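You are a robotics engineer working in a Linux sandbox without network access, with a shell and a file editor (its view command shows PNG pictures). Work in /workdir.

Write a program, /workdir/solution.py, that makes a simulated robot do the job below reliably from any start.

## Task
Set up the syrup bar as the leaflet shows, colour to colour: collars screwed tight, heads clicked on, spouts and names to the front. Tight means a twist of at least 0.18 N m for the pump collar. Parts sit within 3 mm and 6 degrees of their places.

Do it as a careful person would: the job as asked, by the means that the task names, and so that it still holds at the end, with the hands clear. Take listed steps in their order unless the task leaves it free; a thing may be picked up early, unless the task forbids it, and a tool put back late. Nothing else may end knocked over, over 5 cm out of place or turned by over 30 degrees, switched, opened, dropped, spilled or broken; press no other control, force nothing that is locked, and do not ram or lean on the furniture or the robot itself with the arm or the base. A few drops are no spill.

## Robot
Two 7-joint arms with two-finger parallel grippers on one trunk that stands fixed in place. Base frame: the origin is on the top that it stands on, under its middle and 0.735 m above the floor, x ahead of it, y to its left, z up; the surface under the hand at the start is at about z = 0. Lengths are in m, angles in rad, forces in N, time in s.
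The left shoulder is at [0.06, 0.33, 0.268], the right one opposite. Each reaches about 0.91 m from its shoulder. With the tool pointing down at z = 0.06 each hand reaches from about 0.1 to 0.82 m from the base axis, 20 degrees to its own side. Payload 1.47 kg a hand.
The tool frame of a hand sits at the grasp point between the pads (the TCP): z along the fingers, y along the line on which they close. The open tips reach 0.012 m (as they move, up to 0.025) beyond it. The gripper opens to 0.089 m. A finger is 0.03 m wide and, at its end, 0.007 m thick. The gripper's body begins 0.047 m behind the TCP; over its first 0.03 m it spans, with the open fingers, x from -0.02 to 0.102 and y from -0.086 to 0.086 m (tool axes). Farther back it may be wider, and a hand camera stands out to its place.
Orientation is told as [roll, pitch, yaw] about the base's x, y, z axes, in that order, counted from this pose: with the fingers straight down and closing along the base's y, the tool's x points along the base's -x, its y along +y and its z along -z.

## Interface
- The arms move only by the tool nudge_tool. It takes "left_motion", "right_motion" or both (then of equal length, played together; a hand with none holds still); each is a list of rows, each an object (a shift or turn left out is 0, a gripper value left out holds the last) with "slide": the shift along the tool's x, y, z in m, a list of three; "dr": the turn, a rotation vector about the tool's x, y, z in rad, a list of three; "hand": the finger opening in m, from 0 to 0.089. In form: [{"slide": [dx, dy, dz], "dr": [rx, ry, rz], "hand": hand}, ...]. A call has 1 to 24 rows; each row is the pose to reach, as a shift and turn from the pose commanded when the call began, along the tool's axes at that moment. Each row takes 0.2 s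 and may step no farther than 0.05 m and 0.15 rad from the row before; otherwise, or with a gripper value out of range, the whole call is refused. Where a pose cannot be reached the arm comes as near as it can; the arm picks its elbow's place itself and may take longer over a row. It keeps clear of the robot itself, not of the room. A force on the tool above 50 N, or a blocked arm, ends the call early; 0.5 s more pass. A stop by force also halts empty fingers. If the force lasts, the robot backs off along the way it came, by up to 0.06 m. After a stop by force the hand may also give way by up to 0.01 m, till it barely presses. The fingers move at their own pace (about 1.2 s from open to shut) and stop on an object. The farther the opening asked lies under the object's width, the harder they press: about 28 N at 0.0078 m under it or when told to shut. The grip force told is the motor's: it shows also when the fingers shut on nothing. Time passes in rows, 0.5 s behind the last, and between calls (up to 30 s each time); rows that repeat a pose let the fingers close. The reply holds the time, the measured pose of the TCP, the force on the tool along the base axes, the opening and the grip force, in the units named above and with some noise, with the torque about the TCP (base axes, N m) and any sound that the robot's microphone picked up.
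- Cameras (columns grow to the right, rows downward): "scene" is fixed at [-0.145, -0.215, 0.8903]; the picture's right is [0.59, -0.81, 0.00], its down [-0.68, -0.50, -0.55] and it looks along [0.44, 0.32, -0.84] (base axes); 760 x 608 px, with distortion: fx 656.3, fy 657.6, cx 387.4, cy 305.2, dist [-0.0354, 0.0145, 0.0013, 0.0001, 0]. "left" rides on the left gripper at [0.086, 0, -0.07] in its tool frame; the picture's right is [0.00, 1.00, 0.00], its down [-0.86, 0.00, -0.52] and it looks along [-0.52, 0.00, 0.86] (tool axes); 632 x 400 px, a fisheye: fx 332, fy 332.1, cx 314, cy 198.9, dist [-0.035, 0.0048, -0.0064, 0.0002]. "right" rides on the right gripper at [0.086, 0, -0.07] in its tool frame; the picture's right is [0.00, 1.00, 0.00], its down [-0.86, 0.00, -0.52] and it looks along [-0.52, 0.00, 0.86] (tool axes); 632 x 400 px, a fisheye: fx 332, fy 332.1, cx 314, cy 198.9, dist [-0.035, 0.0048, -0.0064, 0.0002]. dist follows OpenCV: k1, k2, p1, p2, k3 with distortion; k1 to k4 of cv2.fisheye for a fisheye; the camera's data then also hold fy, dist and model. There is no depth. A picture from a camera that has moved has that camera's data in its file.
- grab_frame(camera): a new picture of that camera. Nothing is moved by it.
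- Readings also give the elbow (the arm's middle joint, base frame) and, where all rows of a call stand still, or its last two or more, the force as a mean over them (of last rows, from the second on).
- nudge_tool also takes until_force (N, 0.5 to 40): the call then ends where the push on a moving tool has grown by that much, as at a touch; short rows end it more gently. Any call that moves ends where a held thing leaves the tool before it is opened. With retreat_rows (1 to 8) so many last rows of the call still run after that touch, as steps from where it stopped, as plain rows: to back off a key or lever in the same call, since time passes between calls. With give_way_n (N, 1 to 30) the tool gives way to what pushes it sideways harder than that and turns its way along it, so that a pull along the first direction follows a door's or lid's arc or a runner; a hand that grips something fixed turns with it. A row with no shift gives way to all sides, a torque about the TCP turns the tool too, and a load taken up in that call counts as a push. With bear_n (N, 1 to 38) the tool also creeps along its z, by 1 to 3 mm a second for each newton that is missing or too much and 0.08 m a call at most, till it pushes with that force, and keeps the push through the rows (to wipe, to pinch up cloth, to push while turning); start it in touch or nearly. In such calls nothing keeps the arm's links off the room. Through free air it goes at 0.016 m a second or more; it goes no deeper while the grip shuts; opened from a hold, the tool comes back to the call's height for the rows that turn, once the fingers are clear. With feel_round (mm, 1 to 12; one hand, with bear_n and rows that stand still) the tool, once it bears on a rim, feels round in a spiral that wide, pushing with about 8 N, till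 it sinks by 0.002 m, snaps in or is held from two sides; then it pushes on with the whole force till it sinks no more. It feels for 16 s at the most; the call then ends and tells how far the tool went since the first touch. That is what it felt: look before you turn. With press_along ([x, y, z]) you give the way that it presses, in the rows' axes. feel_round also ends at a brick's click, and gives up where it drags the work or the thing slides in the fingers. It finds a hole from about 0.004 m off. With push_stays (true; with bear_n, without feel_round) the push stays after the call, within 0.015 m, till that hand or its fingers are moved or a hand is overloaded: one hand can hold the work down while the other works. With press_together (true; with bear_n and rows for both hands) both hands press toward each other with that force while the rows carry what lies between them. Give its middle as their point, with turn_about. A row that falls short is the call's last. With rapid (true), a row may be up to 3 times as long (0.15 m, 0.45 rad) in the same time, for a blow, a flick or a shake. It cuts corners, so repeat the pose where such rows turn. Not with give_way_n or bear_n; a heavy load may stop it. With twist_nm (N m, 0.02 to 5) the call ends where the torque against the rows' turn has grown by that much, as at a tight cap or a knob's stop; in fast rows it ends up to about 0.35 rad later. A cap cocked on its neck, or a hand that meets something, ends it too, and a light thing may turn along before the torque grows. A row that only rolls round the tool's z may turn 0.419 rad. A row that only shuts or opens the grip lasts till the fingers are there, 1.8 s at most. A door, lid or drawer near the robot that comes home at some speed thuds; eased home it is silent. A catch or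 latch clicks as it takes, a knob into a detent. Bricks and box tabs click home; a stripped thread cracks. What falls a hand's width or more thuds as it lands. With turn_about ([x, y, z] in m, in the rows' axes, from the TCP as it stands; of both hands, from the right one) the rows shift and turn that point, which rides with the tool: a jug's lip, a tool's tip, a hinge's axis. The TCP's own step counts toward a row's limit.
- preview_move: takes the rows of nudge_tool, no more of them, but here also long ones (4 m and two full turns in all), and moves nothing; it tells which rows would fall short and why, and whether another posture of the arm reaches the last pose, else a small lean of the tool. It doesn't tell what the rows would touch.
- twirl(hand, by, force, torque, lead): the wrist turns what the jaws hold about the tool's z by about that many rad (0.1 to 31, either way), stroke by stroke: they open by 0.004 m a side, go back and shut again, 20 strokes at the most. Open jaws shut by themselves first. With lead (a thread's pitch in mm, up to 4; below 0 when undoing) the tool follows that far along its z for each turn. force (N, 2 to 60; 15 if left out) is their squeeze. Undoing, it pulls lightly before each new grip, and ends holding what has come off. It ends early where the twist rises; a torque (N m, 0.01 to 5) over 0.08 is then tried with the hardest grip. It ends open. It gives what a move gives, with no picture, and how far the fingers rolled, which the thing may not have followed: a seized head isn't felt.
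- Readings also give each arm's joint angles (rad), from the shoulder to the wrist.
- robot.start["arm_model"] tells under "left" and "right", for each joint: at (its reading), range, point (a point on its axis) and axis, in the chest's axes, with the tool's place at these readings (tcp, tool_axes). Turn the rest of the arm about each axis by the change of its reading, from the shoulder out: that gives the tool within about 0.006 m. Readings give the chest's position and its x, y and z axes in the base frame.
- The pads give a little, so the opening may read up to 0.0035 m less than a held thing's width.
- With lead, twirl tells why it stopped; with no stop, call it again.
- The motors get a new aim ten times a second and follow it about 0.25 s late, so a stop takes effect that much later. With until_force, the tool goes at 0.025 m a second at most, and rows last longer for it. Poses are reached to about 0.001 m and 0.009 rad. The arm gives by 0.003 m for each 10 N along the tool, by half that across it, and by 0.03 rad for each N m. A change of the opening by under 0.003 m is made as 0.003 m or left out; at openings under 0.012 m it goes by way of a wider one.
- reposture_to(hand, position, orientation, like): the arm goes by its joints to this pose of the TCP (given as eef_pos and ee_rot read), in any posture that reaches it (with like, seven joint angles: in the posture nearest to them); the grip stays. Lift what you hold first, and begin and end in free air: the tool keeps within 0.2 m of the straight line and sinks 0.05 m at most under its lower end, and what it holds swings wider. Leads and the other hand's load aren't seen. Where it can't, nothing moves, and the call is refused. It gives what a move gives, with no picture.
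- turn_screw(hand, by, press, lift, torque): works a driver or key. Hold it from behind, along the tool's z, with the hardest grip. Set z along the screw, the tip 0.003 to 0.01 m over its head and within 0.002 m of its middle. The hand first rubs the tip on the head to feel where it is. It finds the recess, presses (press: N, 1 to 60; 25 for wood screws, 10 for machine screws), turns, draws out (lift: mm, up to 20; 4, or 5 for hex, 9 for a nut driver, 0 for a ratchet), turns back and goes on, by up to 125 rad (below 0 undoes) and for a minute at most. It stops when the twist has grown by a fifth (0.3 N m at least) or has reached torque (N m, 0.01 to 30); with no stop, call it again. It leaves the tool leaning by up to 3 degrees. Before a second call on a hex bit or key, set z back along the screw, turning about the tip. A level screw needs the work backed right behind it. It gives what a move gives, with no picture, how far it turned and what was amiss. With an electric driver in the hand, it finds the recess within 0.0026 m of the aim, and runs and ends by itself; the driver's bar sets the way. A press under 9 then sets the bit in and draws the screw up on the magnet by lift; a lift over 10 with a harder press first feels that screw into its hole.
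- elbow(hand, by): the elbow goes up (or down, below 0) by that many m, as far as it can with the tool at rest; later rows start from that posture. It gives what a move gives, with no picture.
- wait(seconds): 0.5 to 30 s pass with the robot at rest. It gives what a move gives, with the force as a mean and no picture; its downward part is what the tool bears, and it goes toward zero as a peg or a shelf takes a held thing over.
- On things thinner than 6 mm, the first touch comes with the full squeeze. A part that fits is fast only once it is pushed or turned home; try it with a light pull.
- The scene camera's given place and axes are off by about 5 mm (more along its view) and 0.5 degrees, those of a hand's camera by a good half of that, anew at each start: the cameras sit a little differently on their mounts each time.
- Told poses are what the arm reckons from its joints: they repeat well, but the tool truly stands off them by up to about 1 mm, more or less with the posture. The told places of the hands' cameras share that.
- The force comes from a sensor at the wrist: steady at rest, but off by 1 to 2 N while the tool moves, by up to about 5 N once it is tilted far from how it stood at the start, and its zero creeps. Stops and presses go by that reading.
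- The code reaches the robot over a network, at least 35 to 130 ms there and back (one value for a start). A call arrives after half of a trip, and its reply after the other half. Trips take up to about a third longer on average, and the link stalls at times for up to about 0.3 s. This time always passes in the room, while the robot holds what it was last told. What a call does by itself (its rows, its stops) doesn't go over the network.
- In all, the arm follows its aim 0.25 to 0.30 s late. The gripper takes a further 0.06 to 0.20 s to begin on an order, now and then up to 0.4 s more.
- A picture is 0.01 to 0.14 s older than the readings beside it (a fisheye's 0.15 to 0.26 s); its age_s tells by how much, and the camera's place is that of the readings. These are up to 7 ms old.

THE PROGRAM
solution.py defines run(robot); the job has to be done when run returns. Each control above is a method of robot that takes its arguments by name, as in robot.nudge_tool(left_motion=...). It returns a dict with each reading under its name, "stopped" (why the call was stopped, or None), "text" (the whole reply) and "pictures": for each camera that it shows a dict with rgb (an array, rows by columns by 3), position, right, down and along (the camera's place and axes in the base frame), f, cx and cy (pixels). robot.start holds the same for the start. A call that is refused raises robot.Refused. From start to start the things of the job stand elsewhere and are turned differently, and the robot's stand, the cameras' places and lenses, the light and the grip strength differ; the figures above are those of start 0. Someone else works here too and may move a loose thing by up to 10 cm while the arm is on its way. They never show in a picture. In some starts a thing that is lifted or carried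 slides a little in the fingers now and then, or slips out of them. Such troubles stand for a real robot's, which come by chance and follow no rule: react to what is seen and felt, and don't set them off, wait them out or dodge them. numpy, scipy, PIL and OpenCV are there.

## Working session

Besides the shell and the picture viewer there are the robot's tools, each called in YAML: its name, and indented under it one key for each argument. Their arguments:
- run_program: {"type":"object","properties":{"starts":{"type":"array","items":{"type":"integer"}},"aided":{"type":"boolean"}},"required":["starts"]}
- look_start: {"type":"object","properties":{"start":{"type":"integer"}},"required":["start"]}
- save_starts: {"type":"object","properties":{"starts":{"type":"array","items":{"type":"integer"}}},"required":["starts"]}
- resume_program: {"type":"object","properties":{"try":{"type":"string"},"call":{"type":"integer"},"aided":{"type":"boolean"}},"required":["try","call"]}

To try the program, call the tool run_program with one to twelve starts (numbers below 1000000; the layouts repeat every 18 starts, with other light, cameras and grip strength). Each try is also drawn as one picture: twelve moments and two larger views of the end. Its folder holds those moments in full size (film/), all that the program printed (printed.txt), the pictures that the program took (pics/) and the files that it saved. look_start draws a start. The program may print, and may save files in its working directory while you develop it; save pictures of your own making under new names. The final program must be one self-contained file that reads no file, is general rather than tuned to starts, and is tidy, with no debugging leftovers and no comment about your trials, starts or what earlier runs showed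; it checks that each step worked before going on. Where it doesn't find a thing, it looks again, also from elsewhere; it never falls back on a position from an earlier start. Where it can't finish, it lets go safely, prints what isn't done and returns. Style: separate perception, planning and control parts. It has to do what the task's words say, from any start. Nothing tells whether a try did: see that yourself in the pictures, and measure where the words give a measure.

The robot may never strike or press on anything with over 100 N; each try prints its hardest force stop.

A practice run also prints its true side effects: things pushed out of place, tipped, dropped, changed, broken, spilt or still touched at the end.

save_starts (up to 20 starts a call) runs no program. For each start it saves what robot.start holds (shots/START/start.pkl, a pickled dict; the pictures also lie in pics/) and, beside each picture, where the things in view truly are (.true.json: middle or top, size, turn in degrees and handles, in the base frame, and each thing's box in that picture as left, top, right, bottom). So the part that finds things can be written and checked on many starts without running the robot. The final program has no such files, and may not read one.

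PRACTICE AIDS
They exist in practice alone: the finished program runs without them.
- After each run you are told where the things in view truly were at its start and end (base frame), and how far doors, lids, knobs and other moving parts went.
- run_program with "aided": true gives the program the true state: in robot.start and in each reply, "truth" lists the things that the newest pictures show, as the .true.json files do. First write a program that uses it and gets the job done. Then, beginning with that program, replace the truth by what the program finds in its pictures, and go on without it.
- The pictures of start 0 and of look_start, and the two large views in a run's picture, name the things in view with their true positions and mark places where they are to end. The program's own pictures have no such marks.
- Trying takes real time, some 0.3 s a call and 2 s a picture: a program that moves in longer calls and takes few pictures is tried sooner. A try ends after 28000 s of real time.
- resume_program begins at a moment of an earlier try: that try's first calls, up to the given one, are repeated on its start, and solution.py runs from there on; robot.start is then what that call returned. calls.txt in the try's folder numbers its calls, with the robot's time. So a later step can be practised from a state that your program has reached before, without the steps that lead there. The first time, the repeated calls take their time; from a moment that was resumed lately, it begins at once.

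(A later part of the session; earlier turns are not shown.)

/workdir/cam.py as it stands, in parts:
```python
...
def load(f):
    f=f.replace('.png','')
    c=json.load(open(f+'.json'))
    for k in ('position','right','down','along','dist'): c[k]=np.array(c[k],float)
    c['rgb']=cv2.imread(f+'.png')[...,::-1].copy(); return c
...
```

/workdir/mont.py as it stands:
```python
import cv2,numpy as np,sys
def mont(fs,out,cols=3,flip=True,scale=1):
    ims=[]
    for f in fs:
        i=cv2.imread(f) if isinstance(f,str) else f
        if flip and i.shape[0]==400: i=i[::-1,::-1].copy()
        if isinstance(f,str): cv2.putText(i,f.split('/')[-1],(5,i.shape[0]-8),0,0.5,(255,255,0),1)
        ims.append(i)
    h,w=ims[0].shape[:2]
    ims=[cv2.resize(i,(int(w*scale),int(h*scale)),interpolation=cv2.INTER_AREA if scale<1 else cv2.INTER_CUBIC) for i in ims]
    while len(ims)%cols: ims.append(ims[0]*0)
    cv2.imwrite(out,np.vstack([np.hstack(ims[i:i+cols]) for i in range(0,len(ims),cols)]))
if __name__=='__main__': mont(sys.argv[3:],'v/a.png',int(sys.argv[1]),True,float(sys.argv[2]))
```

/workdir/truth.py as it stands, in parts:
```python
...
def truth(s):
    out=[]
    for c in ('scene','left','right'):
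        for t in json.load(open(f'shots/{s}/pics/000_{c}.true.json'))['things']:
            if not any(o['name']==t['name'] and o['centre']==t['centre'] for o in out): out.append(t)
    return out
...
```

```bash
cd /workdir && cat src/g_*.py src/h_*.py
```

```text
# ======================================================================================
# Control: the moves of one arm, and pictures
# ======================================================================================

class Trouble(Exception):
    """A step did not go as it should."""


class Arm:
    """One arm with its latest readings and its camera's mount."""

    def __init__(self, robot, side):
        self.robot, self.side = robot, side
        self.mount = np.eye(4)      # the camera's true pose in the frame of its told pose
        self.load = self.in_hand = None
        self.read(robot.start)

    def read(self, reply):
        def reading(name):
            return np.array(reply[f'{self.side}_{name}'], float)
        self.pose = pose_of(reading('eef_pos'), Rotation.from_euler('xyz', reading('ee_rot')).as_matrix() @ TOOL_DOWN)
        self.joints, self.force, self.gap = reading('joint angles'), reading('wrist_force'), float(reading('finger_gap'))
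        DBG.reply(reply)  #D
        return reply

    def nudge(self, rows, **options):
        return self.read(self.robot.nudge_tool(**{f'{self.side}_motion': rows}, **options))

    def move(self, target, step=0.03, **options):
        """Goes straight to a tool pose; returns why it stopped early, if it did."""
        change = inverse(self.pose) @ target
        slide, turn = change[:3, 3], turn_of(change)
        count = int(min(max(length(slide) / step, length(turn) / 0.1) + 1, 24))
        return self.nudge([{'slide': (share * slide).tolist(), 'dr': (share * turn).tolist()}
                           for share in np.arange(1, count + 1) / count], **options)['stopped']

    def push(self, shift):
        """Shifts the commanded pose along the base axes, whatever the tool bears on; returns the reply."""
        count = int(length(shift) / 0.02 + 1)
        return self.nudge([{'slide': (share * shift @ self.pose[:3, :3]).tolist()} for share in np.arange(1, count + 1) / count])

    def grip(self, opening):
        self.nudge([{'hand': float(opening)}])

    def follow(self, postures):
        for posture in postures:
            tool = tool_at(self.side, posture)
            reply = self.read(self.robot.reposture_to(
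                hand=self.side, position=tool[:3, 3].tolist(), like=posture.tolist(),
                orientation=Rotation.from_matrix(tool[:3, :3] @ TOOL_DOWN).as_euler('xyz').tolist()))
            if reply['stopped']:
                raise Trouble(f'the {self.side} arm was stopped: {reply["stopped"]}')

    def twirl(self, **options):
        return self.read(self.robot.twirl(hand=self.side, **options))

    def rest(self):
        self.read(self.robot.wait(seconds=0.5))


def view_from(picture, camera, arms):
    """A view from a picture that was taken with the arms as they stand."""
    solids = body_solids({side: arm.joints for side, arm in arms.items()},
                         {side: arm.gap for side, arm in arms.items()}, camera)
    DBG.picture(picture, camera, arms)  #D
    if camera not in arms:
        return View(picture, np.eye(4), solids)
    arm = arms[camera]
    return View(picture, arm.mount, solids, Thing('fingertips', pose=arm.pose) if arm.gap > WIDE_OPEN - 0.001 else None)


# ======================================================================================
# The job
# ======================================================================================

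# Where the hands look round from: side, the tool's x, y, z, and the direction from it to its camera.
LOOKOUTS = (('left', 0.36, 0.2, 0.4, 0.0), ('right', 0.36, -0.2, 0.4, 0.0), ('left', 0.3, 0.25, 0.38, -1.6),
            ('left', 0.33, 0.33, 0.36, -2.1), ('left', 0.36, 0.45, 0.38, 0.3), ('left', 0.24, 0.42, 0.36, 1.6),
            ('left', 0.3, 0.1, 0.28, -0.6), ('right', 0.3, -0.25, 0.36, -1.3), ('right', 0.25, -0.1, 0.3, 2.8),
            ('right', 0.3, 0.05, 0.36, 1.4), ('right', 0.33, 0.05, 0.28, 0.2))
BENEATH = {'bottle': (), 'pump': ('bottle',), 'collar': ('pump', 'bottle'), 'head': ('pump', 'collar', 'bottle'), 'card': ()}
# The force with which a part is set on its seat, and how far above it it may then stand.
SETTING = {'bottle': (6, 0.004), 'pump': (5, 0.004), 'collar': (4, 0.009), 'head': (11, 0.0098), 'card': (4, 0.004)}
AIM_OFFSETS = 0.001 * np.array([(0, 0), (0, 0), (1, 0), (-1, 0), (0, 1), (0, -1), (1.4, 1.4), (-1.4, -1.4), (1.4, -1.4), (-1.4, 1.4)])
TWIST = 0.25
GUARD = 9               # N; ends a move that should touch nothing
TROUBLES_PER_STEP = 10


class Job:
    def __init__(self, robot):
        self.robot, self.scene = robot, Scene()
        self.arms = {side: Arm(robot, side) for side in SIDES}
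        self.seated, self.done = set(), set()

    # ---- getting about

    def now(self):
        return {side: arm.joints for side, arm in self.arms.items()}

    def others(self, thing):
        return [each for each in self.scene.things if each is not thing]

    def riding(self, arm):
        return finger_balls(arm.gap) + (load_balls(arm.load, arm.in_hand) if arm.load else [])

    def rise(self, arm):
        height = headroom(arm.pose, self.riding(arm))
        if height > 0.004:
            self.go(arm, raised(arm.pose, height))

    def go(self, arm, target, **options):
        stopped = arm.move(target, **options)
        if stopped or apart(arm.pose, target) > 0.008:
            raise Trouble(f'the {arm.side} hand did not get through: {stopped or "out of reach"}')

    def travel(self, arm, postures):
        """Goes to the last of the postures, with the other arm clear of all of them."""
        self.rise(arm)
        paths = plan_travel(arm.side, postures, self.scene.things, self.riding(arm), self.now())
        if paths is None:
            raise Trouble(f'the {arm.side} arm has no clear way')
        self.arms[other(arm.side)].follow(paths[0])
        arm.follow(paths[1])

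    def check_column(self, arm, thing, tool, opening):
        if not reaches([tool], self.others(thing), finger_balls(opening), sides=[arm.side]):
            raise Trouble(f'there is no room for the hand at the {thing}')

    # ---- looking

    def look(self, arm):
        arm.rest()
        reply = self.robot.grab_frame(camera=arm.side)
        DBG.reply(reply)  #D
        return view_from(reply['pictures'][arm.side], arm.side, self.arms)

    def look_from(self, side, x, y, z, bearing):
        """The view from a high place, in a list that is empty if the hand can't go there."""
        arm = self.arms[side]
        postures, price = Space(side, self.scene.things, self.riding(arm)).rate([[tool_down(x, y, z, bearing + np.pi)]])
        if np.isinf(price[0]) or not plan_travel(side, postures[0], self.scene.things, self.riding(arm), self.now()):
            return []
        self.travel(arm, postures[0])
        return [self.look(arm)]

    def survey(self):
        scene = self.scene
        views = [view_from(picture, camera, self.arms) for camera, picture in self.robot.start['pictures'].items()]
        scene.find_room(views)
        for arm in self.arms.values():
            self.go(arm, raised(arm.pose, max(0.36 - arm.pose[2, 3], 0.01)))
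        for lookout in LOOKOUTS:
            views += self.look_from(*lookout)
            scene.find_room(views)
        scene.survey([view for view in views if view.fisheye], [arm.mount for arm in self.arms.values()])
        scene.find_room([view for view in views if view.fisheye])
        DBG.survey(self)  #D

    def search(self):
        """Looks round until nothing is missing."""
        views = []
        for arm in self.arms.values():
            self.rise(arm)
        for lookout in LOOKOUTS:
            lost = [thing for thing in self.scene.missing() if all(thing is not arm.load for arm in self.arms.values())]
            if not lost:
                return
            views += self.look_from(*lookout)
            for thing in lost if len(views) > 1 else ():
                self.scene.find(thing, views, 0.45)

    def inspect(self, arm, body, views):
        """Adds a view, and refits what the hand holds and the things that it is about to meet."""
        scene, view = self.scene, self.look(arm)
        views.append(view)
        if arm.load:
            in_hand = scene.fit_in_hand(arm.load, arm.in_hand, arm.pose, view)
            if in_hand is None:
                raise Trouble(f'the {arm.load} is not seen in the hand')
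            arm.in_hand = in_hand
        near = [thing for thing in scene.loose if thing.pose is not None and thing not in body
                and length((thing.pose - arm.pose)[:2, 3]) < 0.25]
        lost = scene.gone(near, view) + ([] if not body or scene.refit(body, views) else body)
        for thing in lost:
            thing.pose = None
            self.seated.discard(thing)
            self.done.discard(thing)
        if lost:
            raise Trouble('not where it was: ' + ', '.join(map(str, lost)))

    # ---- handling

    def take(self, transfer):
        """Closes a hand on a thing, looking at it again on the way down."""
        thing, grasp, arm = transfer.thing, transfer.grasp, self.arms[transfer.pick.side]
        grip, views = GRIPS[thing.kind], []
        body = [thing] if thing in self.scene.loose else []
        if abs(arm.gap - grip.opening) > 0.003:
            self.rise(arm)
            arm.grip(grip.opening)
        self.travel(arm, transfer.pick.postures)
        top = np.vstack([solid.corners for solid in thing.solids])[:, 2].max()
        for height in (top - grasp[2, 3] + fingertip(grip.opening) + 0.015, 0.0):
            self.inspect(arm, body, views)
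            self.check_column(arm, thing, thing.pose @ grasp, grip.opening)
            self.go(arm, raised(thing.pose @ grasp, height), step=0.02 if height else 0.003, until_force=GUARD if height else 5)
        self.inspect(arm, body, views)
        if apart(arm.pose, thing.pose @ grasp) > 0.004:
            raise Trouble(f'the {thing} is not between the fingers')
        arm.grip(grip.squeeze)
        DBG.note('took', thing, arm)  #D
        if abs(arm.gap - grip.width) > 0.003:
            raise Trouble(f'the fingers did not close on the {thing}')
        return arm

    def release(self, arm, opening):
        arm.grip(opening)
        arm.load = None
        self.go(arm, raised(arm.pose, 0.03), step=0.01)

    def pick(self, transfer):
        part, arm = transfer.thing, self.take(transfer)
        arm.load, arm.in_hand, part.pose = part, gripped(part.kind, inverse(arm.pose) @ part.pose, transfer.grasp), None
        self.go(arm, raised(arm.pose, 0.03), step=0.006)
        self.rise(arm)

    def supports(self, part):
        return [self.scene.parts[kind][part.colour] for kind in BENEATH[part.kind]] or [self.scene.caddy]

    def seat(self, part):
        """Where a part belongs: squared to the caddy, and in line with the parts beneath it."""
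        seat, beneath = seat_of(part.kind, part.colour, self.scene.caddy.pose), self.supports(part)[0]
        if beneath.kind in SEAT_HEIGHTS:
            seat[:3, 3] = beneath.pose[:3, 3] + (SEAT_HEIGHTS[part.kind] - SEAT_HEIGHTS[beneath.kind]) * UP
        return seat

    def put(self, arm):
        """Sets the held part on its seat, and keeps hold of it."""
        part, views = arm.load, []
        grip, (force, allowed) = GRIPS[part.kind], SETTING[part.kind]

        def tool_for(fit):
            return self.seat(part) @ flat_pose(0, 0, fit) @ inverse(arm.in_hand)

        fingers = finger_balls(grip.opening)
        ways = reaches([tool_for(fit) for fit in grip.fits], self.scene.things, fingers,
                       [load_balls(part, arm.in_hand)] * len(grip.fits), [arm.side])
        way = next((way for way in ways if has_room(way, self.scene.things, fingers, self.now())), None)
        if way is None:
            raise Trouble(f'the {part} cannot be brought to its place as it is held')
        fit = grip.fits[way.choice]
        self.travel(arm, way.postures)
        self.inspect(arm, self.supports(part), views)
        self.go(arm, raised(tool_for(fit), grip.entry + 0.008), step=0.02, until_force=GUARD)
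        for offset in AIM_OFFSETS:
            self.inspect(arm, self.supports(part), views)
            aim = shifted(tool_for(fit), self.scene.caddy.pose[:3, :2] @ offset)
            self.go(arm, raised(aim, grip.entry + 0.004), step=0.002)
            DBG.note('over', part, arm)  #D
            stopped = None
            for height in (0.03, -0.005) if grip.entry > 0.04 else (-0.005,):
                stopped = stopped or arm.move(raised(aim, height - force * 0.0006), step=0.004 if height > 0 else 0.0015, until_force=force)
            short = arm.pose[2, 3] - aim[2, 3]
            DBG.note(f'down {short * 1000:.1f} {bool(stopped)}', part, arm)  #D
            if abs(arm.gap - grip.width) > 0.003:
                raise Trouble(f'the {part} has left the fingers')
            if stopped and short < allowed:
                part.pose = raised(self.seat(part) @ flat_pose(0, 0, fit), max(short, 0) if allowed > 0.005 else 0)
                self.seated.add(part)
                return
            self.go(arm, raised(aim, grip.entry + 0.008), step=0.01)
            views = views[:1]
        raise Trouble(f'the {part} does not go in')

    def tighten(self, collar, arm):
        """Screws a collar down, with the hand that holds it if that can turn there."""
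        grip = GRIPS['collar']
        if arm and not can_twirl(arm.side, arm.joints, self.others(collar), self.now()[other(arm.side)]):
            self.release(arm, grip.opening)
            self.rise(arm)
            arm = None
        if arm is None:
            transfer = plan_twirl(collar, self.scene.things, self.now())
            if transfer is None:
                raise Trouble(f'no hand can turn the {collar}')
            arm = self.take(transfer)
        reply = arm.twirl(by=20, force=20, torque=TWIST, lead=3)
        DBG.note(f'twirl {reply["stopped"]} {reply.get("fingers rolled")} {reply.get("heard")}', collar, arm)  #D
        self.release(arm, grip.opening)
        collar.pose = self.seat(collar)
        if 'twist' not in str(reply['stopped']):
            raise Trouble(f'the {collar} did not come tight')
        return arm

    def click(self, head, arm):
        """Presses a head home with the shut fingertips."""
        if arm:
            self.release(arm, GRIPS['head'].opening)
        pressing = [self.seat(head) @ tool_down(0, 0, HEAD_TOP + fingertip(0), yaw) for yaw in ROUND]
        things = self.others(head)
        ways = [way for way in reaches(pressing, things, finger_balls(0)) if has_room(way, things, finger_balls(0), self.now())]
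        if not ways:
            raise Trouble(f'no hand can press the {head}')
        way = min(ways, key=lambda way: way.price + 0.2 * np.abs(way.postures[0] - self.now()[way.side]).max())
        arm, home = self.arms[way.side], pressing[way.choice]
        self.rise(arm)
        arm.grip(0)
        self.travel(arm, way.postures)
        self.go(arm, raised(home, 0.016), step=0.01, until_force=GUARD)
        arm.rest()
        idle = arm.force
        arm.move(home, step=0.0015, until_force=4)
        pushed, clicked = np.zeros(3), False
        while not clicked and (arm.force - idle)[2] < 40 and pushed[2] > -0.06:
            step = 0.0002 * (arm.force - idle) * [1, 1, 0] - 0.003 * UP
            reply = arm.push(step)
            pushed += step
            clicked = bool(reply.get('heard'))
            DBG.note(f'press {reply.get("heard")}', head, arm, clicked)  #D
            if reply['stopped']:
                break
        arm.push(0.01 * UP - pushed)
        if not clicked:
            raise Trouble(f'the {head} did not click')
        head.pose = self.seat(head)
        return arm

    def verify(self, part, arm):
        """Looks whether a part sits in its place."""
        views = []
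        arm.grip(max(arm.gap, 0.07)) if part.kind == 'head' else None
        view = self.look(arm)
        if not self.scene.refit([part], [view], ON_ITS_SEAT):
            part.pose = None
            self.seated.discard(part)
            raise Trouble(f'the {part} is not seen in its place')
        error = inverse(self.seat(part)) @ part.pose
        DBG.note(f'verify {(error[:3, 3] * 1000).round(1)} {np.degrees(wrap(yaw_of(error), np.pi / 2)):.1f}', part, arm)  #D
        part.pose = self.seat(part)
        if part.kind == 'bottle':
            self.scene.refit([part], [view])
        self.done.add(part)

    def advance(self, parts):
        """Brings one of the parts to its place and fastens it."""
        self.search()
        arm = next((arm for arm in self.arms.values() if arm.load), None)
        part = arm.load if arm else next((part for part in parts if part in self.seated), None)
        if part is None:
            transfers = [plan_transfer(part, self.seat(part), self.scene.things, self.now()) for part in parts if part.pose is not None]
            if not any(transfers):
                raise Trouble('out of sight or reach: ' + ', '.join(map(str, parts)))
            transfer = min(filter(None, transfers), key=lambda transfer: transfer.price)
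            part, arm = transfer.thing, self.arms[transfer.pick.side]
            self.pick(transfer)
        if part not in self.seated:
            self.put(arm)
        if part.kind == 'collar':
            arm = self.tighten(part, arm)
        elif part.kind == 'head':
            arm = self.click(part, arm)
        else:
            self.release(arm, GRIPS[part.kind].opening)
        self.verify(part, arm)

    def recover(self):
        for arm in self.arms.values():
            arm.rest()
            if arm.load and abs(arm.gap - GRIPS[arm.load.kind].width) > 0.003:
                arm.load = None
            if not arm.load and headroom(arm.pose, self.riding(arm)) > 0.004:
                arm.grip(min(arm.gap + 0.015, WIDE_OPEN))
            self.rise(arm)

    def step(self, kind):
        for _ in range(3 + TROUBLES_PER_STEP):
            parts = [part for part in self.scene.parts[kind].values() if part not in self.done]
            if not parts:
                return
            try:
                self.advance(parts)
                DBG.snap(self)  #D
            except Trouble as trouble:
                print(f'Trying again: {trouble}')
                DBG.trouble(self)  #D
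                self.recover()
        raise Trouble(f'the {kind}s could not be finished')

    def slide(self, transfer, goal):
        """Drags a heavy or bulky thing over the table."""
        thing = transfer.thing
        self.travel(self.arms[transfer.pick.side], np.vstack([transfer.put.postures, transfer.pick.postures]))
        arm = self.take(transfer)
        in_hand = inverse(arm.pose) @ thing.pose
        arm.move(goal @ inverse(in_hand), step=0.006)
        thing.pose = arm.pose @ in_hand
        thing.pose = flat_pose(*thing.pose[:2, 3], yaw_of(thing.pose))
        DBG.note('slid', thing, arm)  #D
        self.release(arm, GRIPS[thing.kind].opening)
        self.rise(arm)
        if thing in self.scene.loose:
            self.scene.find(thing, [self.look(arm)])

    def work(self):
        scene = self.scene
        if DBG.resume(self): return [self.step(k) for k in SEAT_HEIGHTS]  #D
        self.survey()
        self.search()
        fixed = [thing for thing in scene.fixtures if thing is not scene.rack]
        plan = plan_slide(scene.caddy, scene.things, self.now(), lambda pose: card_price(pose, fixed, self.now()),
                          2.6, (0, 0.04, 0.07), (0, -0.25, 0.25, -0.45, 0.45))
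        if plan:
            self.slide(*plan)
        for kind in ('bottle', 'pump', 'collar', 'head'):
            self.step(kind)
        home = scene.rack.pose
        plan = plan_slide(scene.rack, scene.things, self.now(), lambda pose: card_price(
            scene.caddy.pose, fixed + [Thing('rack', None, pose)], self.now()), 1.8, (0.04, 0.08, 0.12), (0,))
        if plan:
            self.slide(*plan)
        self.step('card')
        if plan:
            self.slide(plan_transfer(scene.rack, home, scene.things, self.now()), home)
        for arm in self.arms.values():
            self.rise(arm)


def run(robot):
    job = Job(robot)
    DBG.job = job  #D
    try:
        job.work()
    except (Trouble, robot.Refused) as trouble:
        print(f'Stopped: {trouble}')
    DBG.end()  #D
```

```bash
cd /workdir && cat dbg.py build.py lg ed.py dv.py mock.py mall.sh; ls runs
```

```text
import pickle, time, traceback
class DBG:
    job=None; lines=[]; n=0; t=0; truth=[]; events=[]; t0=time.time(); stopped=None; STOP=99
    @classmethod
    def say(c,*a):
        c.lines.append(f'{c.t:5.0f} p{c.n-1:<3d} '+' '.join(map(str,a))); open('log.txt','a').write(c.lines[-1]+'\n')
    @classmethod
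    def reply(c,r):
        c.t=r.get('time',c.t)
        if r.get('truth'): c.truth=r['truth']; c.watch()
        odd={k:v for k,v in r.items() if k=='heard' or 'leant' in k or 'reach' in k or 'short' in k}
        if odd or (r.get('stopped') and 'as was asked' not in r['stopped']): c.say('   reply',str(r.get('stopped'))[:150],odd)
    @classmethod
    def picture(c,p,cam,arms):
        q=dict(p); q['rgb']=cv2.imencode('.png',np.ascontiguousarray(p['rgb']))[1]
        j=c.job; st=[(t.kind,t.colour,t.pose) for t in j.scene.things] if j else []
        pickle.dump(dict(n=c.n,cam=cam,pic=q,q={h:a.joints for h,a in arms.items()},gaps={h:a.gap for h,a in arms.items()},tools={h:a.pose for h,a in arms.items()},
            mounts={h:a.mount.copy() for h,a in arms.items()},things=st,truth=c.truth,load={h:(a.load.kind,a.load.colour,a.in_hand) for h,a in arms.items() if a.load}),open('views.pkl','ab')); c.n+=1
    @classmethod
    def true_of(c,t,pose):
        out=[]
        for o in c.truth:
            if o['name'].split()[-1]==t.kind and (t.kind in('collar','caddy') or o['name'].startswith(t.colour)):
                mid={'bottle':(0,0,.061),'pump':(0,0,-.032),'collar':(0,0,.009),'head':(0,-.016,.012),'card':(0,0,.023),'caddy':(0,0,.02)}[t.kind]
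                out.append(((carry(pose,mid)-o['centre'])*1000,o))
        if not out: return ''
        e,o=min(out,key=lambda e:length(e[0])); s=f" err {e.round(1)} true {o['yaw']} {o['tilt']}"
        for a in c.job.arms.values():
            if a.load and str(a.load)==str(t): s+=f" inh {(carry(inverse(a.pose),o['centre'])*1000).round(1)}"
        return s
    @classmethod
    def fit(c,body,views,shares,seen,tag='fit'):
        c.say('  ',tag,'; '.join(f'{t} {a:.2f}/{b:.2f}' for t,a,b in zip(body,shares,seen)),(body[0].pose[:3,3]*1000).round(1),f'{np.degrees(yaw_of(body[0].pose)):.1f} {np.degrees(tilt_of(body[0].pose)):.1f}',c.true_of(body[0],body[0].pose))
    @classmethod
    def note(c,what,t,arm,show=True):
        c.say(what if show else '   '+what,t,arm.side[0],(arm.pose[:3,3]*1000).round(1),'F',arm.force,'gap',arm.gap,'q',arm.joints.round(1))
    @classmethod
    def survey(c,j):
        c.say('survey',[str(t) for t in j.scene.missing()],[(a.mount[:3,3]*1000).round(1) for a in j.arms.values()])
    @classmethod
    def trouble(c,j):
        c.say('TROUBLE',traceback.format_exc().strip().split('\n')[-1]); c.STOP-=1
        if c.STOP<=0: raise Trouble('debug stop')
    last={}; RESUME=None
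    @classmethod
    def watch(c):
        held=[str(a.load).split()[-1] for a in c.job.arms.values() if a.load] if c.job else []
        for o in c.truth:
            seen=c.last.setdefault(o['name'],[]); k=min(seen,key=lambda p:length(np.subtract(p['centre'],o['centre'])),default=None)
            d=9 if k is None else length(np.subtract(k['centre'],o['centre']))
            if o['name']=='pump collar' and len(seen)<3 and d>.01: seen.append(o); continue
            if k is None: seen.append(o); continue
            if d>.004 or abs(o['tilt']-k['tilt'])>4:
                if o['centre'][2]<.07 and o['name'].split()[-1] not in held or o['tilt']>20: c.say('MOVED',o['name'],k['centre'],'->',o['centre'],o['yaw'],o['tilt'])
                if o['name']=='pump collar': seen.append(o)
                else: seen[:]=[o]
    @classmethod
    def snap(c,j):
        T=j.scene.things
        pickle.dump(dict(poses=[t.pose for t in T],seated=[t in j.seated for t in T],done=[t in j.done for t in T],mounts={h:a.mount for h,a in j.arms.items()}),open(f'snap{c.t:.1f}.pkl','wb'))
    @classmethod
    def resume(c,j):
        if not c.RESUME: return False
        d=pickle.load(open(c.RESUME,'rb'))
        for t,p,s,k in zip(j.scene.things,d['poses'],d['seated'],d['done']):
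            t.pose=p
            if s: j.seated.add(t)
            if k: j.done.add(t)
        for h,a in j.arms.items(): a.mount[:]=d['mounts'][h]
        return True
    @classmethod
    def end(c): print('done',len(c.job.done),'pictures',c.n,'cpu %.0f'%time.process_time())
np.set_printoptions(suppress=True,linewidth=200)
import glob,sys
src=''.join(open(f).read() for f in sorted(glob.glob('/workdir/src/*.py')))
if not sys.argv[1:]: src=''.join(l for l in src.splitlines(True) if not l.rstrip().endswith('#D'))
for f in sys.argv[1:]: src+='\n\n'+(open(f).read() if f.endswith('.py') else f+'\n')
open('/workdir/solution.py','w').write(src); compile(src,'solution.py','exec'); print(src.count('\n'),'lines')
#!/bin/bash
# lg RUN [from] [to] : condensed log
sed -n "${2:-1},${3:-9999}p" /workdir/runs/$1*/log.txt | sed 's/ q \[.*//; s/  */ /g; s/<run_path>.Trouble: //' | cut -c1-170
def sub(f,a,b,n=1):
    import glob; f=glob.glob(f'src/{f}_*')[0] if len(f)==1 else f
    s=open(f).read(); assert s.count(a)==n,(f,a,s.count(a)); open(f,'w').write(s.replace(a,b))
def between(f,a,b,new):
    import glob; f=glob.glob(f'src/{f}_*')[0] if len(f)==1 else f
    s=open(f).read(); assert s.count(a)==1,(f,a,s.count(a)); i=s.index(a); j=s.index(b,i+1) if b else len(s); open(f,'w').write(s[:i]+new+s[j:])
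from dev import *
import numpy as np, cv2
globals().update(lib())
def finger_scene(pic,gap):
    if pic['model']!='fisheye': return []
    v=View(pic,np.eye(4),[]); c=np.sqrt(1-.5155**2)
    cam=pose_of((.086,0,-.07),np.column_stack([[0,1,0],[-c,0,-.5155],[-.5155,0,c]]))
    T=v.told@inverse(cam); return [(s,T) for s in finger_solids(gap)]
def mk(f,mount=None,gap=.089):
    p=picture(f); v=View(p,np.eye(4) if mount is None else mount,finger_scene(p,gap)); v.name=f.split('/')[-1]; v.raw=p['rgb']; return v
def draw(view,things,scale=3,box=None,reach=3,others=(),fingers=False,gamma=.75):
    im=np.clip(255*(view.raw[...,::-1]/255.)**gamma,0,255).astype(np.uint8); im=cv2.resize(im,None,fx=scale,fy=scale,interpolation=cv2.INTER_CUBIC)
    allp=[]
    for t in things:
        sc=Obstacles(view.robot_solids+[p for o in list(things)+list(others) if o is not t for p in o.placed()])
        o=Outline(t,t.pose,view,sc)
        if not len(o.points): continue
        d,w=o.edges(reach); allp.append(o.pixels)
        for p,n,di,wi in zip(o.pixels,o.normals,d,w):
            a=((p+.5)*scale-.5); cv2.circle(im,tuple((a*8).astype(int)),8,(255,255,0),-1,cv2.LINE_AA,3)
            if wi>.2: b=((p+di*n+.5)*scale-.5); cv2.circle(im,tuple((b*8).astype(int)),8,(255,0,255),-1,cv2.LINE_AA,3)
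    if fingers:
        for s,T in view.robot_solids:
            P,_=Outline.trace(carry(T,s.corners),view.pose[:3,3],.005); cv2.polylines(im,[((view.project(P)+.5)*scale).astype(np.int32)],True,(0,255,0),1)
    if box:
        c=np.vstack(allp).mean(0)*scale if allp else (0,0); x=int(np.clip(c[0]-box/2,0,im.shape[1]-box)); y=int(np.clip(c[1]-box/2,0,im.shape[0]-box)); im=im[y:y+box,x:x+box]
    im=im[::-1,::-1].copy() if view.fisheye else im.copy()
    cv2.putText(im,getattr(view,'name',''),(4,14),0,.45,(255,255,255),1); return im
def from_truth(t):
    n=t['name']; col=n.split()[0] if n.split()[0] in COLOURS else None
    kind={'bottle':'bottle','pump':'pump','collar':'collar','head':'head','card':'card','caddy':'caddy'}[n.split()[-1]]
    a=np.radians(t['yaw']); c=np.array(t['centre']); z=t['foot_top_z'][0]+(0.108 if kind=='pump' else 0)
    T=flat_pose(c[0],c[1],a,z)
    if kind=='head': T=T@pose_of((0,.016,0))
    return Thing(kind,col,T)
np.set_printoptions(precision=2,suppress=True,linewidth=200)
def resid(things,views,allt):
    for t in things:
        R=[]
        for v in views:
            o=Outline(t,t.pose,v,scenery_for(t,v,allt))
            if len(o.points)>8:
                d,w=o.edges(2); R.append(np.c_[d,w])
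        if R:
            R=np.vstack(R); w=R[:,1]; print(f'  {str(t):14s} n {len(R):5d} clear {w.mean():.2f} mean {np.average(R[:,0],weights=w+1e-9):+.2f} rms {np.sqrt(np.average(R[:,0]**2,weights=w+1e-9)):.2f}',end=' '); print((t.pose[:3,3]-t.p0[:3,3])*1000,round(np.degrees(wrap(yaw_of(t.pose)-yaw_of(t.p0))),1))
def mshow(m): print('mount',m[:3,3]*1000,np.degrees(turn_of(m)))
def racks(T):
    out=[]
    for kind,k2 in (('pump','rack'),('card','holder')):
        P=np.array([t.pose[:2,3] for t in T if t.kind==kind])
        if len(P)<3: continue
        d=np.linalg.svd(P-P.mean(0))[2][0]; out.append(Thing(k2,None,flat_pose(*P.mean(0),np.arctan2(d[1],d[0]))))
    return out
def startviews(s,cams=('scene','left','right')):
    d=pickle.load(open(f'shots/{s}/start.pkl','rb')); V=[]
    for c in cams:
        v=View(d['pictures'][c],np.eye(4),body_solids({h:d[h+'_joint angles'] for h in SIDES},{h:d[h+'_finger_gap'] for h in SIDES},c)); v.name=f'{s} {c}'; v.raw=d['pictures'][c]['rgb']; V.append(v)
    return V
class A_:
    pass
def logviews(d,mounts=None):
    mounts=mounts or {h:np.eye(4) for h in SIDES}; V=[]
    for i,(c,p,q,g,T) in enumerate(pickle.load(open(d+'/log.pkl','rb'))):
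        v=View(p,mounts.get(c,np.eye(4)),body_solids(q,g,c),Thing('fingertips',pose=T[c]) if c in SIDES and g[c]>.088 else None); v.name=f'{i} {c}'; v.raw=p['rgb']; v.cam=c; v.tools=T; v.q=q; v.gaps=g; V.append(v)
    return V,mounts
def runviews(d):
    """views of a debug run: each with .things (believed before the look), .load, .tools"""
    out=[]; f=open(glob.glob(f'runs/{d}*')[0]+'/views.pkl','rb')
    while True:
        try: r=pickle.load(f)
        except EOFError: break
        out.append(r)
    return out
def rv(r):
    p=dict(r['pic']); p['rgb']=cv2.imdecode(p['rgb'],1); c=r['cam']
    v=View(p,r['mounts'].get(c,np.eye(4)).copy(),body_solids(r['q'],r['gaps'],c),Thing('fingertips',pose=r['tools'][c]) if c in SIDES and r['gaps'][c]>.088 else None); v.name=f"p{r['n']} {c}"; v.raw=p['rgb']; v.cam=c
    v.tool=r['tools'].get(c); v.things=[Thing(k,col,P) for k,col,P in r['things']]; v.load=r['load'].get(c); v.r=r
    return v
def thing(v,kind,col=None): return next(t for t in v.things if t.kind==kind and t.colour==col)
"""kinematic mock with perfect perception: python3 mock.py LAYOUT..."""
from dv import *
from truth import truth
G=Scene.find.__globals__; ROOM=pickle.load(open('room.pkl','rb'))
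class Mock:
    class Refused(Exception): pass
    def __init__(s,n):
        d=pickle.load(open(f'shots/{n}/start.pkl','rb')); s.q={h:np.array(d[h+'_joint angles']) for h in SIDES}; s.gap={h:.0888 for h in SIDES}; s.F={h:np.zeros(3) for h in SIDES}
        s.t=0; s.calls=0; s.looks=0; s.start=s.reply(); s.start['pictures']={}; s.warn=[]
    def reply(s,stopped=None,**k):
        r=dict(stopped=stopped,time=s.t,**k); s.calls+=1
        for h in SIDES:
            T=tool_at(h,s.q[h]); r.update({h+'_eef_pos':T[:3,3],h+'_ee_rot':Rotation.from_matrix(T[:3,:3]@TOOL_DOWN).as_euler('xyz'),h+'_joint angles':s.q[h],h+'_wrist_force':s.F[h],h+'_finger_gap':s.gap[h]})
        return r
    def wait(s,seconds): s.t+=seconds; return s.reply()
    def reposture_to(s,hand,position,orientation,like): s.t+=1+1.5*np.abs(s.q[hand]-like).max(); s.q[hand]=np.array(like); return s.reply()
    def twirl(s,hand,**k): s.t+=35; s.gap[hand]=.045; return s.reply('the twist at the wrist rose to the torque asked for')
    def nudge_tool(s,left_motion=None,right_motion=None,until_force=None,**k):
        h='left' if left_motion else 'right'; rows=left_motion or right_motion; T=tool_at(h,s.q[h]); arm=s.job.arms[h]; stopped=None; extra={}
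        assert 1<=len(rows)<=24
        P=np.array([[0]*6]+[list(r.get('slide',[0]*3))+list(r.get('dr',[0]*3)) for r in rows]); D=np.diff(P,axis=0)
        assert length(D[:,:3]).max()<=.05 and length(D[:,3:]).max()<=.15
        E=T@pose_of(P[-1,:3],P[-1,3:]); s.F[h]=np.zeros(3)
        if arm.load and arm.load.kind in SEAT_HEIGHTS:
            seat=s.job.seat(arm.load); e=(E@arm.in_hand-seat)[:3,3]; fl={'collar':.006,'head':.006}.get(arm.load.kind,0)
            if length(e[:2])<.003 and e[2]<fl and until_force: E=raised(E,fl-e[2]); stopped='force as much as was asked'
        if s.gap[h]<.001:
            for t in s.job.scene.parts['head'].values():
                e=(E-t.pose)[:3,3] if t.pose is not None else np.ones(3)
                d=HEAD_TOP+.025-e[2]
                if length(e[:2])<.005 and d>0 and E[2,3]<T[2,3]:
                    if until_force: E=raised(E,d); stopped='force'
                    else: s.F[h]=UP*30; extra={'heard':'snap'}
        s.t+=.5+max(.2*len(rows),apart(E,T)/.025 if until_force else 0)
        if apart(E,T)>1e-6:
            q,ok=postures_for(h,[E]); q=q[0]; q[6]=s.q[h][6]+wrap(q[6]-s.q[h][6])
            if not ok[0] and s.calls>3: s.warn.append(f'IK@{s.calls}')
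            s.q[h]=q
        if 'hand' in rows[-1]:
            g=rows[-1]['hand']; s.t+=1
            for t in s.job.scene.things:
                if t.pose is not None and t.kind in GRIPS and length(carry(t.pose,GRIPS[t.kind].pinch)-carry(E,GRIPS[t.kind].pad))<.008 and s.gap[h]>GRIPS[t.kind].width-.001 and (t.kind not in('pump','bottle') or t not in s.job.done): g=max(g,GRIPS[t.kind].width)
            s.gap[h]=g
        return s.reply(stopped,**extra)
def survey(j):
    S=j.scene; T=[from_truth(t) for t in truth(j.n)]; cols=list(COLOURS)
    for t in T: (S.caddy if t.kind=='caddy' else S.parts[t.kind][t.colour or cols.pop()]).pose=t.pose
    S.place_stands(); S.leaflet.pose=ROOM[j.n][0]
    for w,p in zip(S.walls.values(),ROOM[j.n][1:]): w.pose=p
    for h,a in j.arms.items(): a.follow([high_posture(h,0,.3,.4)])
def look(j,arm): j.robot.looks+=1; arm.rest(); return None
Job.survey=survey; Job.look=look
Scene.refit=lambda *a,**k:True; Scene.gone=lambda *a,**k:[]; Scene.fit_in_hand=lambda s,l,ih,*a:ih; Scene.find=lambda *a,**k:None
try: exec(open('mockx.py').read())
except FileNotFoundError: pass
for n in map(int,sys.argv[1:]):
    r=Mock(n); j=Job(r); j.n=n; r.job=j; t0=time.process_time(); G['Job']=lambda robot:j
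    G['run'](r); print(n,'done',len(j.done),'time %.0f calls %d looks %d cpu %.0f'%(r.t,r.calls,r.looks,time.process_time()-t0),r.warn[:4],flush=True)
cd /workdir; export OMP_NUM_THREADS=1 OPENBLAS_NUM_THREADS=1; (python3 mock.py 0 1 2 3 4 5 6 7 8 > /tmp/a.txt 2>&1 &  python3 mock.py 9 10 11 12 13 14 15 16 17 > /tmp/b.txt 2>&1; wait); cat /tmp/a.txt /tmp/b.txt | uniq -c
002_start0
003_start3
004_start3
005_start3
006_start1
007_start16
008_start16
009_start16
010_start16
011_start16
012_start0
013_start2
014_start10
014_start13
014_start4
014_start7
015_start16
016_start16
017_start16
017_start3
018_start108
018_start109
018_start110
018_start114
018_start120
018_start121
```

View /workdir/start0/pics/000_scene.png

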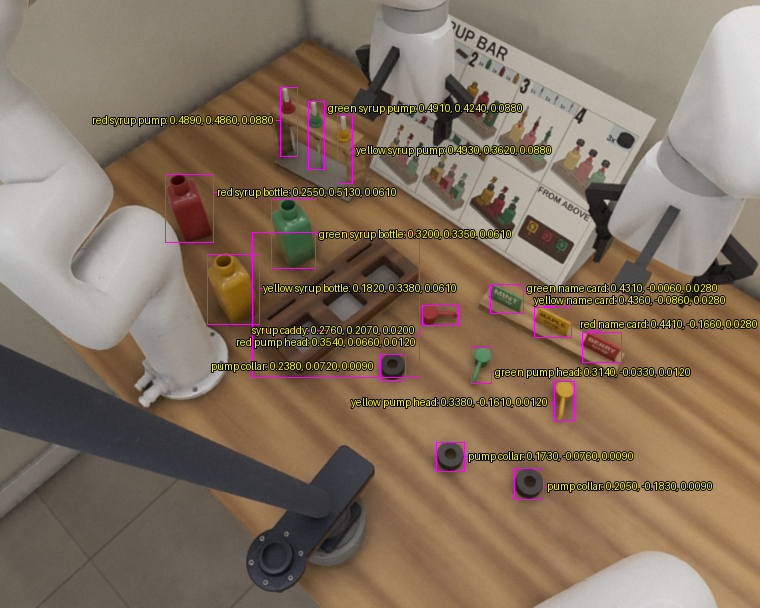

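```bash
cd /workdir && ls runs/018_start121 runs/018_start120 | head -60; cat dev.py truth.py; ./lg 018_start121 | grep -n "card" | head -30
```

```text
runs/018_start120:
calls.txt
film.png
log.txt
printed.txt
snap136.7.pkl
snap183.6.pkl
snap232.5.pkl
snap282.4.pkl
snap330.6.pkl
snap378.5.pkl
snap486.6.pkl
solution.py
views.pkl

runs/018_start121:
calls.txt
film.png
log.txt
printed.txt
snap137.7.pkl
snap185.4.pkl
snap241.8.pkl
snap292.9.pkl
snap340.2.pkl
snap386.6.pkl
snap494.3.pkl
snap597.1.pkl
snap715.6.pkl
snap775.6.pkl
snap831.5.pkl
snap900.7.pkl
solution.py
import glob,json,pickle,sys,time
from mont import mont
def lib(*names):
    class N:
        def __getattr__(s,k): return lambda *a,**k:None
    g={'DBG':N()}
    for f in sorted(glob.glob('/workdir/src/*.py')):
        if not names or f.split('/')[-1][0] in names: exec(compile(open(f).read(),f,'exec'),g)
    return g
def picture(f):
    import cv2
    f=f.replace('.png',''); c=json.load(open(f+'.json')); c['rgb']=cv2.imread(f+'.png')[...,::-1].copy(); return c
import json,glob
def truth(s):
    out=[]
    for c in ('scene','left','right'):
        for t in json.load(open(f'shots/{s}/pics/000_{c}.true.json'))['things']:
            if not any(o['name']==t['name'] and o['centre']==t['centre'] for o in out): out.append(t)
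    return out
if __name__=='__main__':
    import pickle
    for s in range(18):
        T=truth(s); d=pickle.load(open(f'shots/{s}/start.pkl','rb'))
        print(s,'L',d['left_eef_pos'],'R',d['right_eef_pos'],'sh',d['arm_model']['left']['point'][0],d['chest position'],len(T))
        print('   ','; '.join('%s %.0f,%.0f,%d'%(t['name'].replace('syrup ','').replace('pump head','head').replace('name ','').replace('pump collar','col').replace('yellow ','Y').replace('green ','G').replace('red ','R'),t['centre'][0]*1000,t['centre'][1]*1000,t['yaw']) for t in sorted(T,key=lambda t:t['name'].split()[-1])))
192: 906 p90 fit yellow card 0.00/0.00 [ 420.1 -198.8 5. ] -91.7 0.0 err [1.1 0.2 0. ] true -91.0 0
193: 915 p91 fit yellow card 0.86/1.00 [ 420.9 -198.9 5. ] -92.7 0.0 err [1.9 0.1 0. ] true -91.0 0
194: 919 p92 fit yellow card 0.98/1.00 [ 419.7 -198.7 5. ] -94.8 0.0 err [0.7 0.3 0. ] true -91.0 0
195: 921 p92 took yellow card l [ 408.1 -198.2 52.6] F [-1.6 -0.5 0.4] gap 0.052
196: 926 p92 MOVED yellow name card [0.419, -0.199, 0.251] -> [0.245, -0.048, 0.393] -30.0 31
197: 929 p93 held yellow card 0.86/0.00 [248.2 -11.4 228.1] 8.3 0.2 err [ 0.2 -0.4 0.1] true 12.0 0 inh [ 2.5 0.2 27.3]
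199: 938 p94 held yellow card 0.72/0.00 [246.6 -10.4 48.3] 8.9 0.1 err [ 0.6 -0.5 0.3] true 12.0 0 inh [ 2.5 0.6 27.6]
200: 938 p94 slid yellow card 0.84/0.00 [246.5 -10.2 48.8] 8.9 0.9 err [ 0.6 -0.6 0.8] true 12.0 0 inh [ 2.5 0.6 27.6]
202: 940 p94 over yellow card l [249.8 -22.4 91.2] F [-0.4 0.9 -0.8] gap 0.052
203: 942 p94 down 14.5 True yellow card l [249.8 -23.1 85.8] F [-0.6 1. -0.5] gap 0.052
204: 943 p95 held yellow card 0.85/0.00 [247.7 -10.3 47.8] 8.8 0.1 err [-0.2 -0.3 0.8] true 12.0 1 inh [ 2.8 -0.2 27.5]
206: 945 p95 over yellow card l [249.3 -22.4 91.5] F [-0.5 1. -0.7] gap 0.052
207: 946 p95 down 14.5 True yellow card l [249.2 -22.8 85.8] F [-0.6 0.4 -0.8] gap 0.052
208: 948 p96 held yellow card 0.90/0.00 [246.9 -10.2 48.3] 9.3 0.0 err [-0.1 -0.2 0.3] true 13.0 1 inh [ 2.7 -0. 26.9]
210: 950 p96 over yellow card l [250.4 -22.7 92.1] F [-0.3 0.7 -0.8] gap 0.052
211: 952 p96 down 15.3 True yellow card l [250.7 -22.5 86.6] F [-0.9 0.8 -0.8] gap 0.052
212: 953 p97 held yellow card 0.86/0.00 [248.4 -10.7 48.1] 8.9 0.0 err [ 0.4 -0.7 0.1] true 12.0 1 inh [ 2. 0.3 27.1]
214: 955 p97 over yellow card l [248.1 -22. 91.7] F [-0.7 1.3 -1.3] gap 0.052
215: 957 p97 down 14.5 True yellow card l [248.6 -22.9 85.8] F [-0.3 1.3 -0.4] gap 0.052
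216: 958 p98 held yellow card 0.89/0.00 [246.5 -10.7 47.8] 8.9 0.0 err [ 0.5 -0.7 0.8] true 12.0 1 inh [ 2.4 0.4 27.7]
218: 960 p98 over yellow card l [249.6 -21. 91.5] F [-0.6 0.9 -1.1] gap 0.052
219: 961 p98 down 16.3 True yellow card l [249.8 -21.5 87.6] F [-0.4 1.2 0. ] gap 0.052
220: 963 p99 held yellow card 0.91/0.00 [246.5 -9.4 47.4] 8.9 0.0 err [-0.5 -0.4 0.4] true 12.0 1 inh [ 2.6 -0.5 27.1]
222: 965 p99 over yellow card l [250. -23.6 92.1] F [-0.5 1.2 -1. ] gap 0.052
223: 966 p99 down 16.4 True yellow card l [250.6 -24.3 87.7] F [-0.6 1.5 -0.4] gap 0.052
224: 968 p100 held yellow card 0.90/0.00 [246.7 -11.6 47.8] 8.9 0.0 err [-0.3 -0.6 0.8] true 12.0 1 inh [ 2.6 -0.3 27.6]
226: 970 p100 over yellow card l [251. -20.6 91.2] F [-0.6 1.1 -0.7] gap 0.052
227: 971 p100 down 16.1 True yellow card l [251.1 -20.8 87.4] F [-0.5 1.2 -0.2] gap 0.052
228: 973 p101 held yellow card 0.80/0.00 [248.3 -9.1 48.1] 8.9 0.0 err [ 0.3 -0.1 0.1] true 12.0 1 inh [ 2.5 0.4 26.8]
229: 973 p101 slid yellow card 0.84/0.00 [248.3 -9.7 48.6] 8.9 1.0 err [ 0.2 -0.3 0.6] true 12.0 1 inh [ 2.5 0.4 26.8]
```

```bash
cd /workdir && cat runs/018_start121/printed.txt | tail -15 | cut -c1-400; python3 -c "
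from truth import truth
for t in truth(0):
    if 'yellow' in t['name'] or 'caddy' in t['name']: print(t)
import json; d=json.load(open('shots/0/pics/000_scene.true.json')); print({k:v for k,v in d.items() if k!='things'})"; ./lg 018_start121 196 215; ls runs/01[0-7]*/ | head -80 | tr '\n' ' '
```

```text
Trying again: the yellow card does not go in
Trying again: the yellow card does not go in
Trying again: the yellow card does not go in
Trying again: the yellow card does not go in
Trying again: the yellow card does not go in
Trying again: the yellow card does not go in
Stopped: debug stop
done 12 pictures 159 cpu 75
{'name': 'syrup caddy', 'centre': [0.276, 0.207, 0.02], 'size': [0.256, 0.114, 0.04], 'yaw': 170.0, 'tilt': 0, 'foot_top_z': [0.0, 0.04], 'box': [252, 232, 419, 377]}
{'name': 'yellow syrup bottle', 'centre': [0.182, 0.338, 0.061], 'size': [0.05, 0.05, 0.122], 'yaw': 73.0, 'tilt': 0, 'foot_top_z': [0.0, 0.122], 'box': [207, 254, 259, 324]}
{'name': 'yellow syrup pump', 'centre': [0.493, 0.362, 0.088], 'size': [0.026, 0.026, 0.152], 'yaw': -88.0, 'tilt': 0, 'foot_top_z': [0.012, 0.164], 'box': [337, 115, 352, 183]}
{'name': 'yellow name card', 'centre': [0.436, -0.086, 0.028], 'size': [0.052, 0.003, 0.046], 'yaw': -86.0, 'tilt': 0, 'foot_top_z': [0.005, 0.051], 'box': [534, 307, 571, 337]}
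{'name': 'yellow pump head', 'centre': [0.338, -0.161, 0.012], 'size': [0.026, 0.058, 0.024], 'yaw': -68.0, 'tilt': 0, 'foot_top_z': [0.0, 0.024], 'box': [554, 381, 574, 420]}
{'time_s': 0.0}
 926 p92 MOVED yellow name card [0.419, -0.199, 0.251] -> [0.245, -0.048, 0.393] -30.0 31
 929 p93 held yellow card 0.86/0.00 [248.2 -11.4 228.1] 8.3 0.2 err [ 0.2 -0.4 0.1] true 12.0 0 inh [ 2.5 0.2 27.3]
 929 p93 fit caddy 0.61/0.24 [320.4 39.2 0. ] 8.9 0.0 err [0.4 1.2 0. ] true 9.0 0
 938 p94 held yellow card 0.72/0.00 [246.6 -10.4 48.3] 8.9 0.1 err [ 0.6 -0.5 0.3] true 12.0 0 inh [ 2.5 0.6 27.6]
 938 p94 slid yellow card 0.84/0.00 [246.5 -10.2 48.8] 8.9 0.9 err [ 0.6 -0.6 0.8] true 12.0 0 inh [ 2.5 0.6 27.6]
 938 p94 fit caddy 0.75/0.65 [320.4 39.2 0. ] 8.9 0.0 err [0.4 1.2 0. ] true 9.0 0
 940 p94 over yellow card l [249.8 -22.4 91.2] F [-0.4 0.9 -0.8] gap 0.052
 942 p94 down 14.5 True yellow card l [249.8 -23.1 85.8] F [-0.6 1. -0.5] gap 0.052
 943 p95 held yellow card 0.85/0.00 [247.7 -10.3 47.8] 8.8 0.1 err [-0.2 -0.3 0.8] true 12.0 1 inh [ 2.8 -0.2 27.5]
 943 p95 fit caddy 0.73/0.65 [320.4 39.3 0. ] 8.9 0.0 err [0.4 1.3 0. ] true 9.0 0
 945 p95 over yellow card l [249.3 -22.4 91.5] F [-0.5 1. -0.7] gap 0.052
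 946 p95 down 14.5 True yellow card l [249.2 -22.8 85.8] F [-0.6 0.4 -0.8] gap 0.052
 948 p96 held yellow card 0.90/0.00 [246.9 -10.2 48.3] 9.3 0.0 err [-0.1 -0.2 0.3] true 13.0 1 inh [ 2.7 -0. 26.9]
 948 p96 fit caddy 0.72/0.65 [320.4 39.2 0. ] 8.9 0.0 err [0.4 1.2 0. ] true 9.0 0
 950 p96 over yellow card l [250.4 -22.7 92.1] F [-0.3 0.7 -0.8] gap 0.052
 952 p96 down 15.3 True yellow card l [250.7 -22.5 86.6] F [-0.9 0.8 -0.8] gap 0.052
 953 p97 held yellow card 0.86/0.00 [248.4 -10.7 48.1] 8.9 0.0 err [ 0.4 -0.7 0.1] true 12.0 1 inh [ 2. 0.3 27.1]
 953 p97 fit caddy 0.73/0.65 [320.4 39.1 0. ] 8.9 0.0 err [0.4 1.1 0. ] true 9.0 0
 955 p97 over yellow card l [248.1 -22. 91.7] F [-0.7 1.3 -1.3] gap 0.052
 957 p97 down 14.5 True yellow card l [248.6 -22.9 85.8] F [-0.3 1.3 -0.4] gap 0.052
runs/010_start16/: calls.txt film.png printed.txt solution.py  runs/011_start16/: calls.txt film.png printed.txt solution.py  runs/012_start0/: calls.txt film.png log.pkl printed.txt solution.py  runs/013_start2/: calls.txt film.png printed.txt solution.py  runs/014_start10/: calls.txt film.png log.pkl printed.txt solution.py  runs/014_start13/: calls.txt film.png log.pkl printed.txt solution.py  runs/014_start4/: calls.txt film.png log.pkl printed.txt solution.py  runs/014_start7/: calls.txt film.png log.pkl printed.txt solution.py  runs/015_start16/: calls.txt film.png log.txt printed.txt solution.py views.pkl  runs/016_start16/: calls.txt film.png log.txt printed.txt solution.py  runs/017_start16/: calls.txt film.png log.txt printed.txt solution.py views.pkl  runs/017_start3/: calls.txt film.png log.txt 
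```

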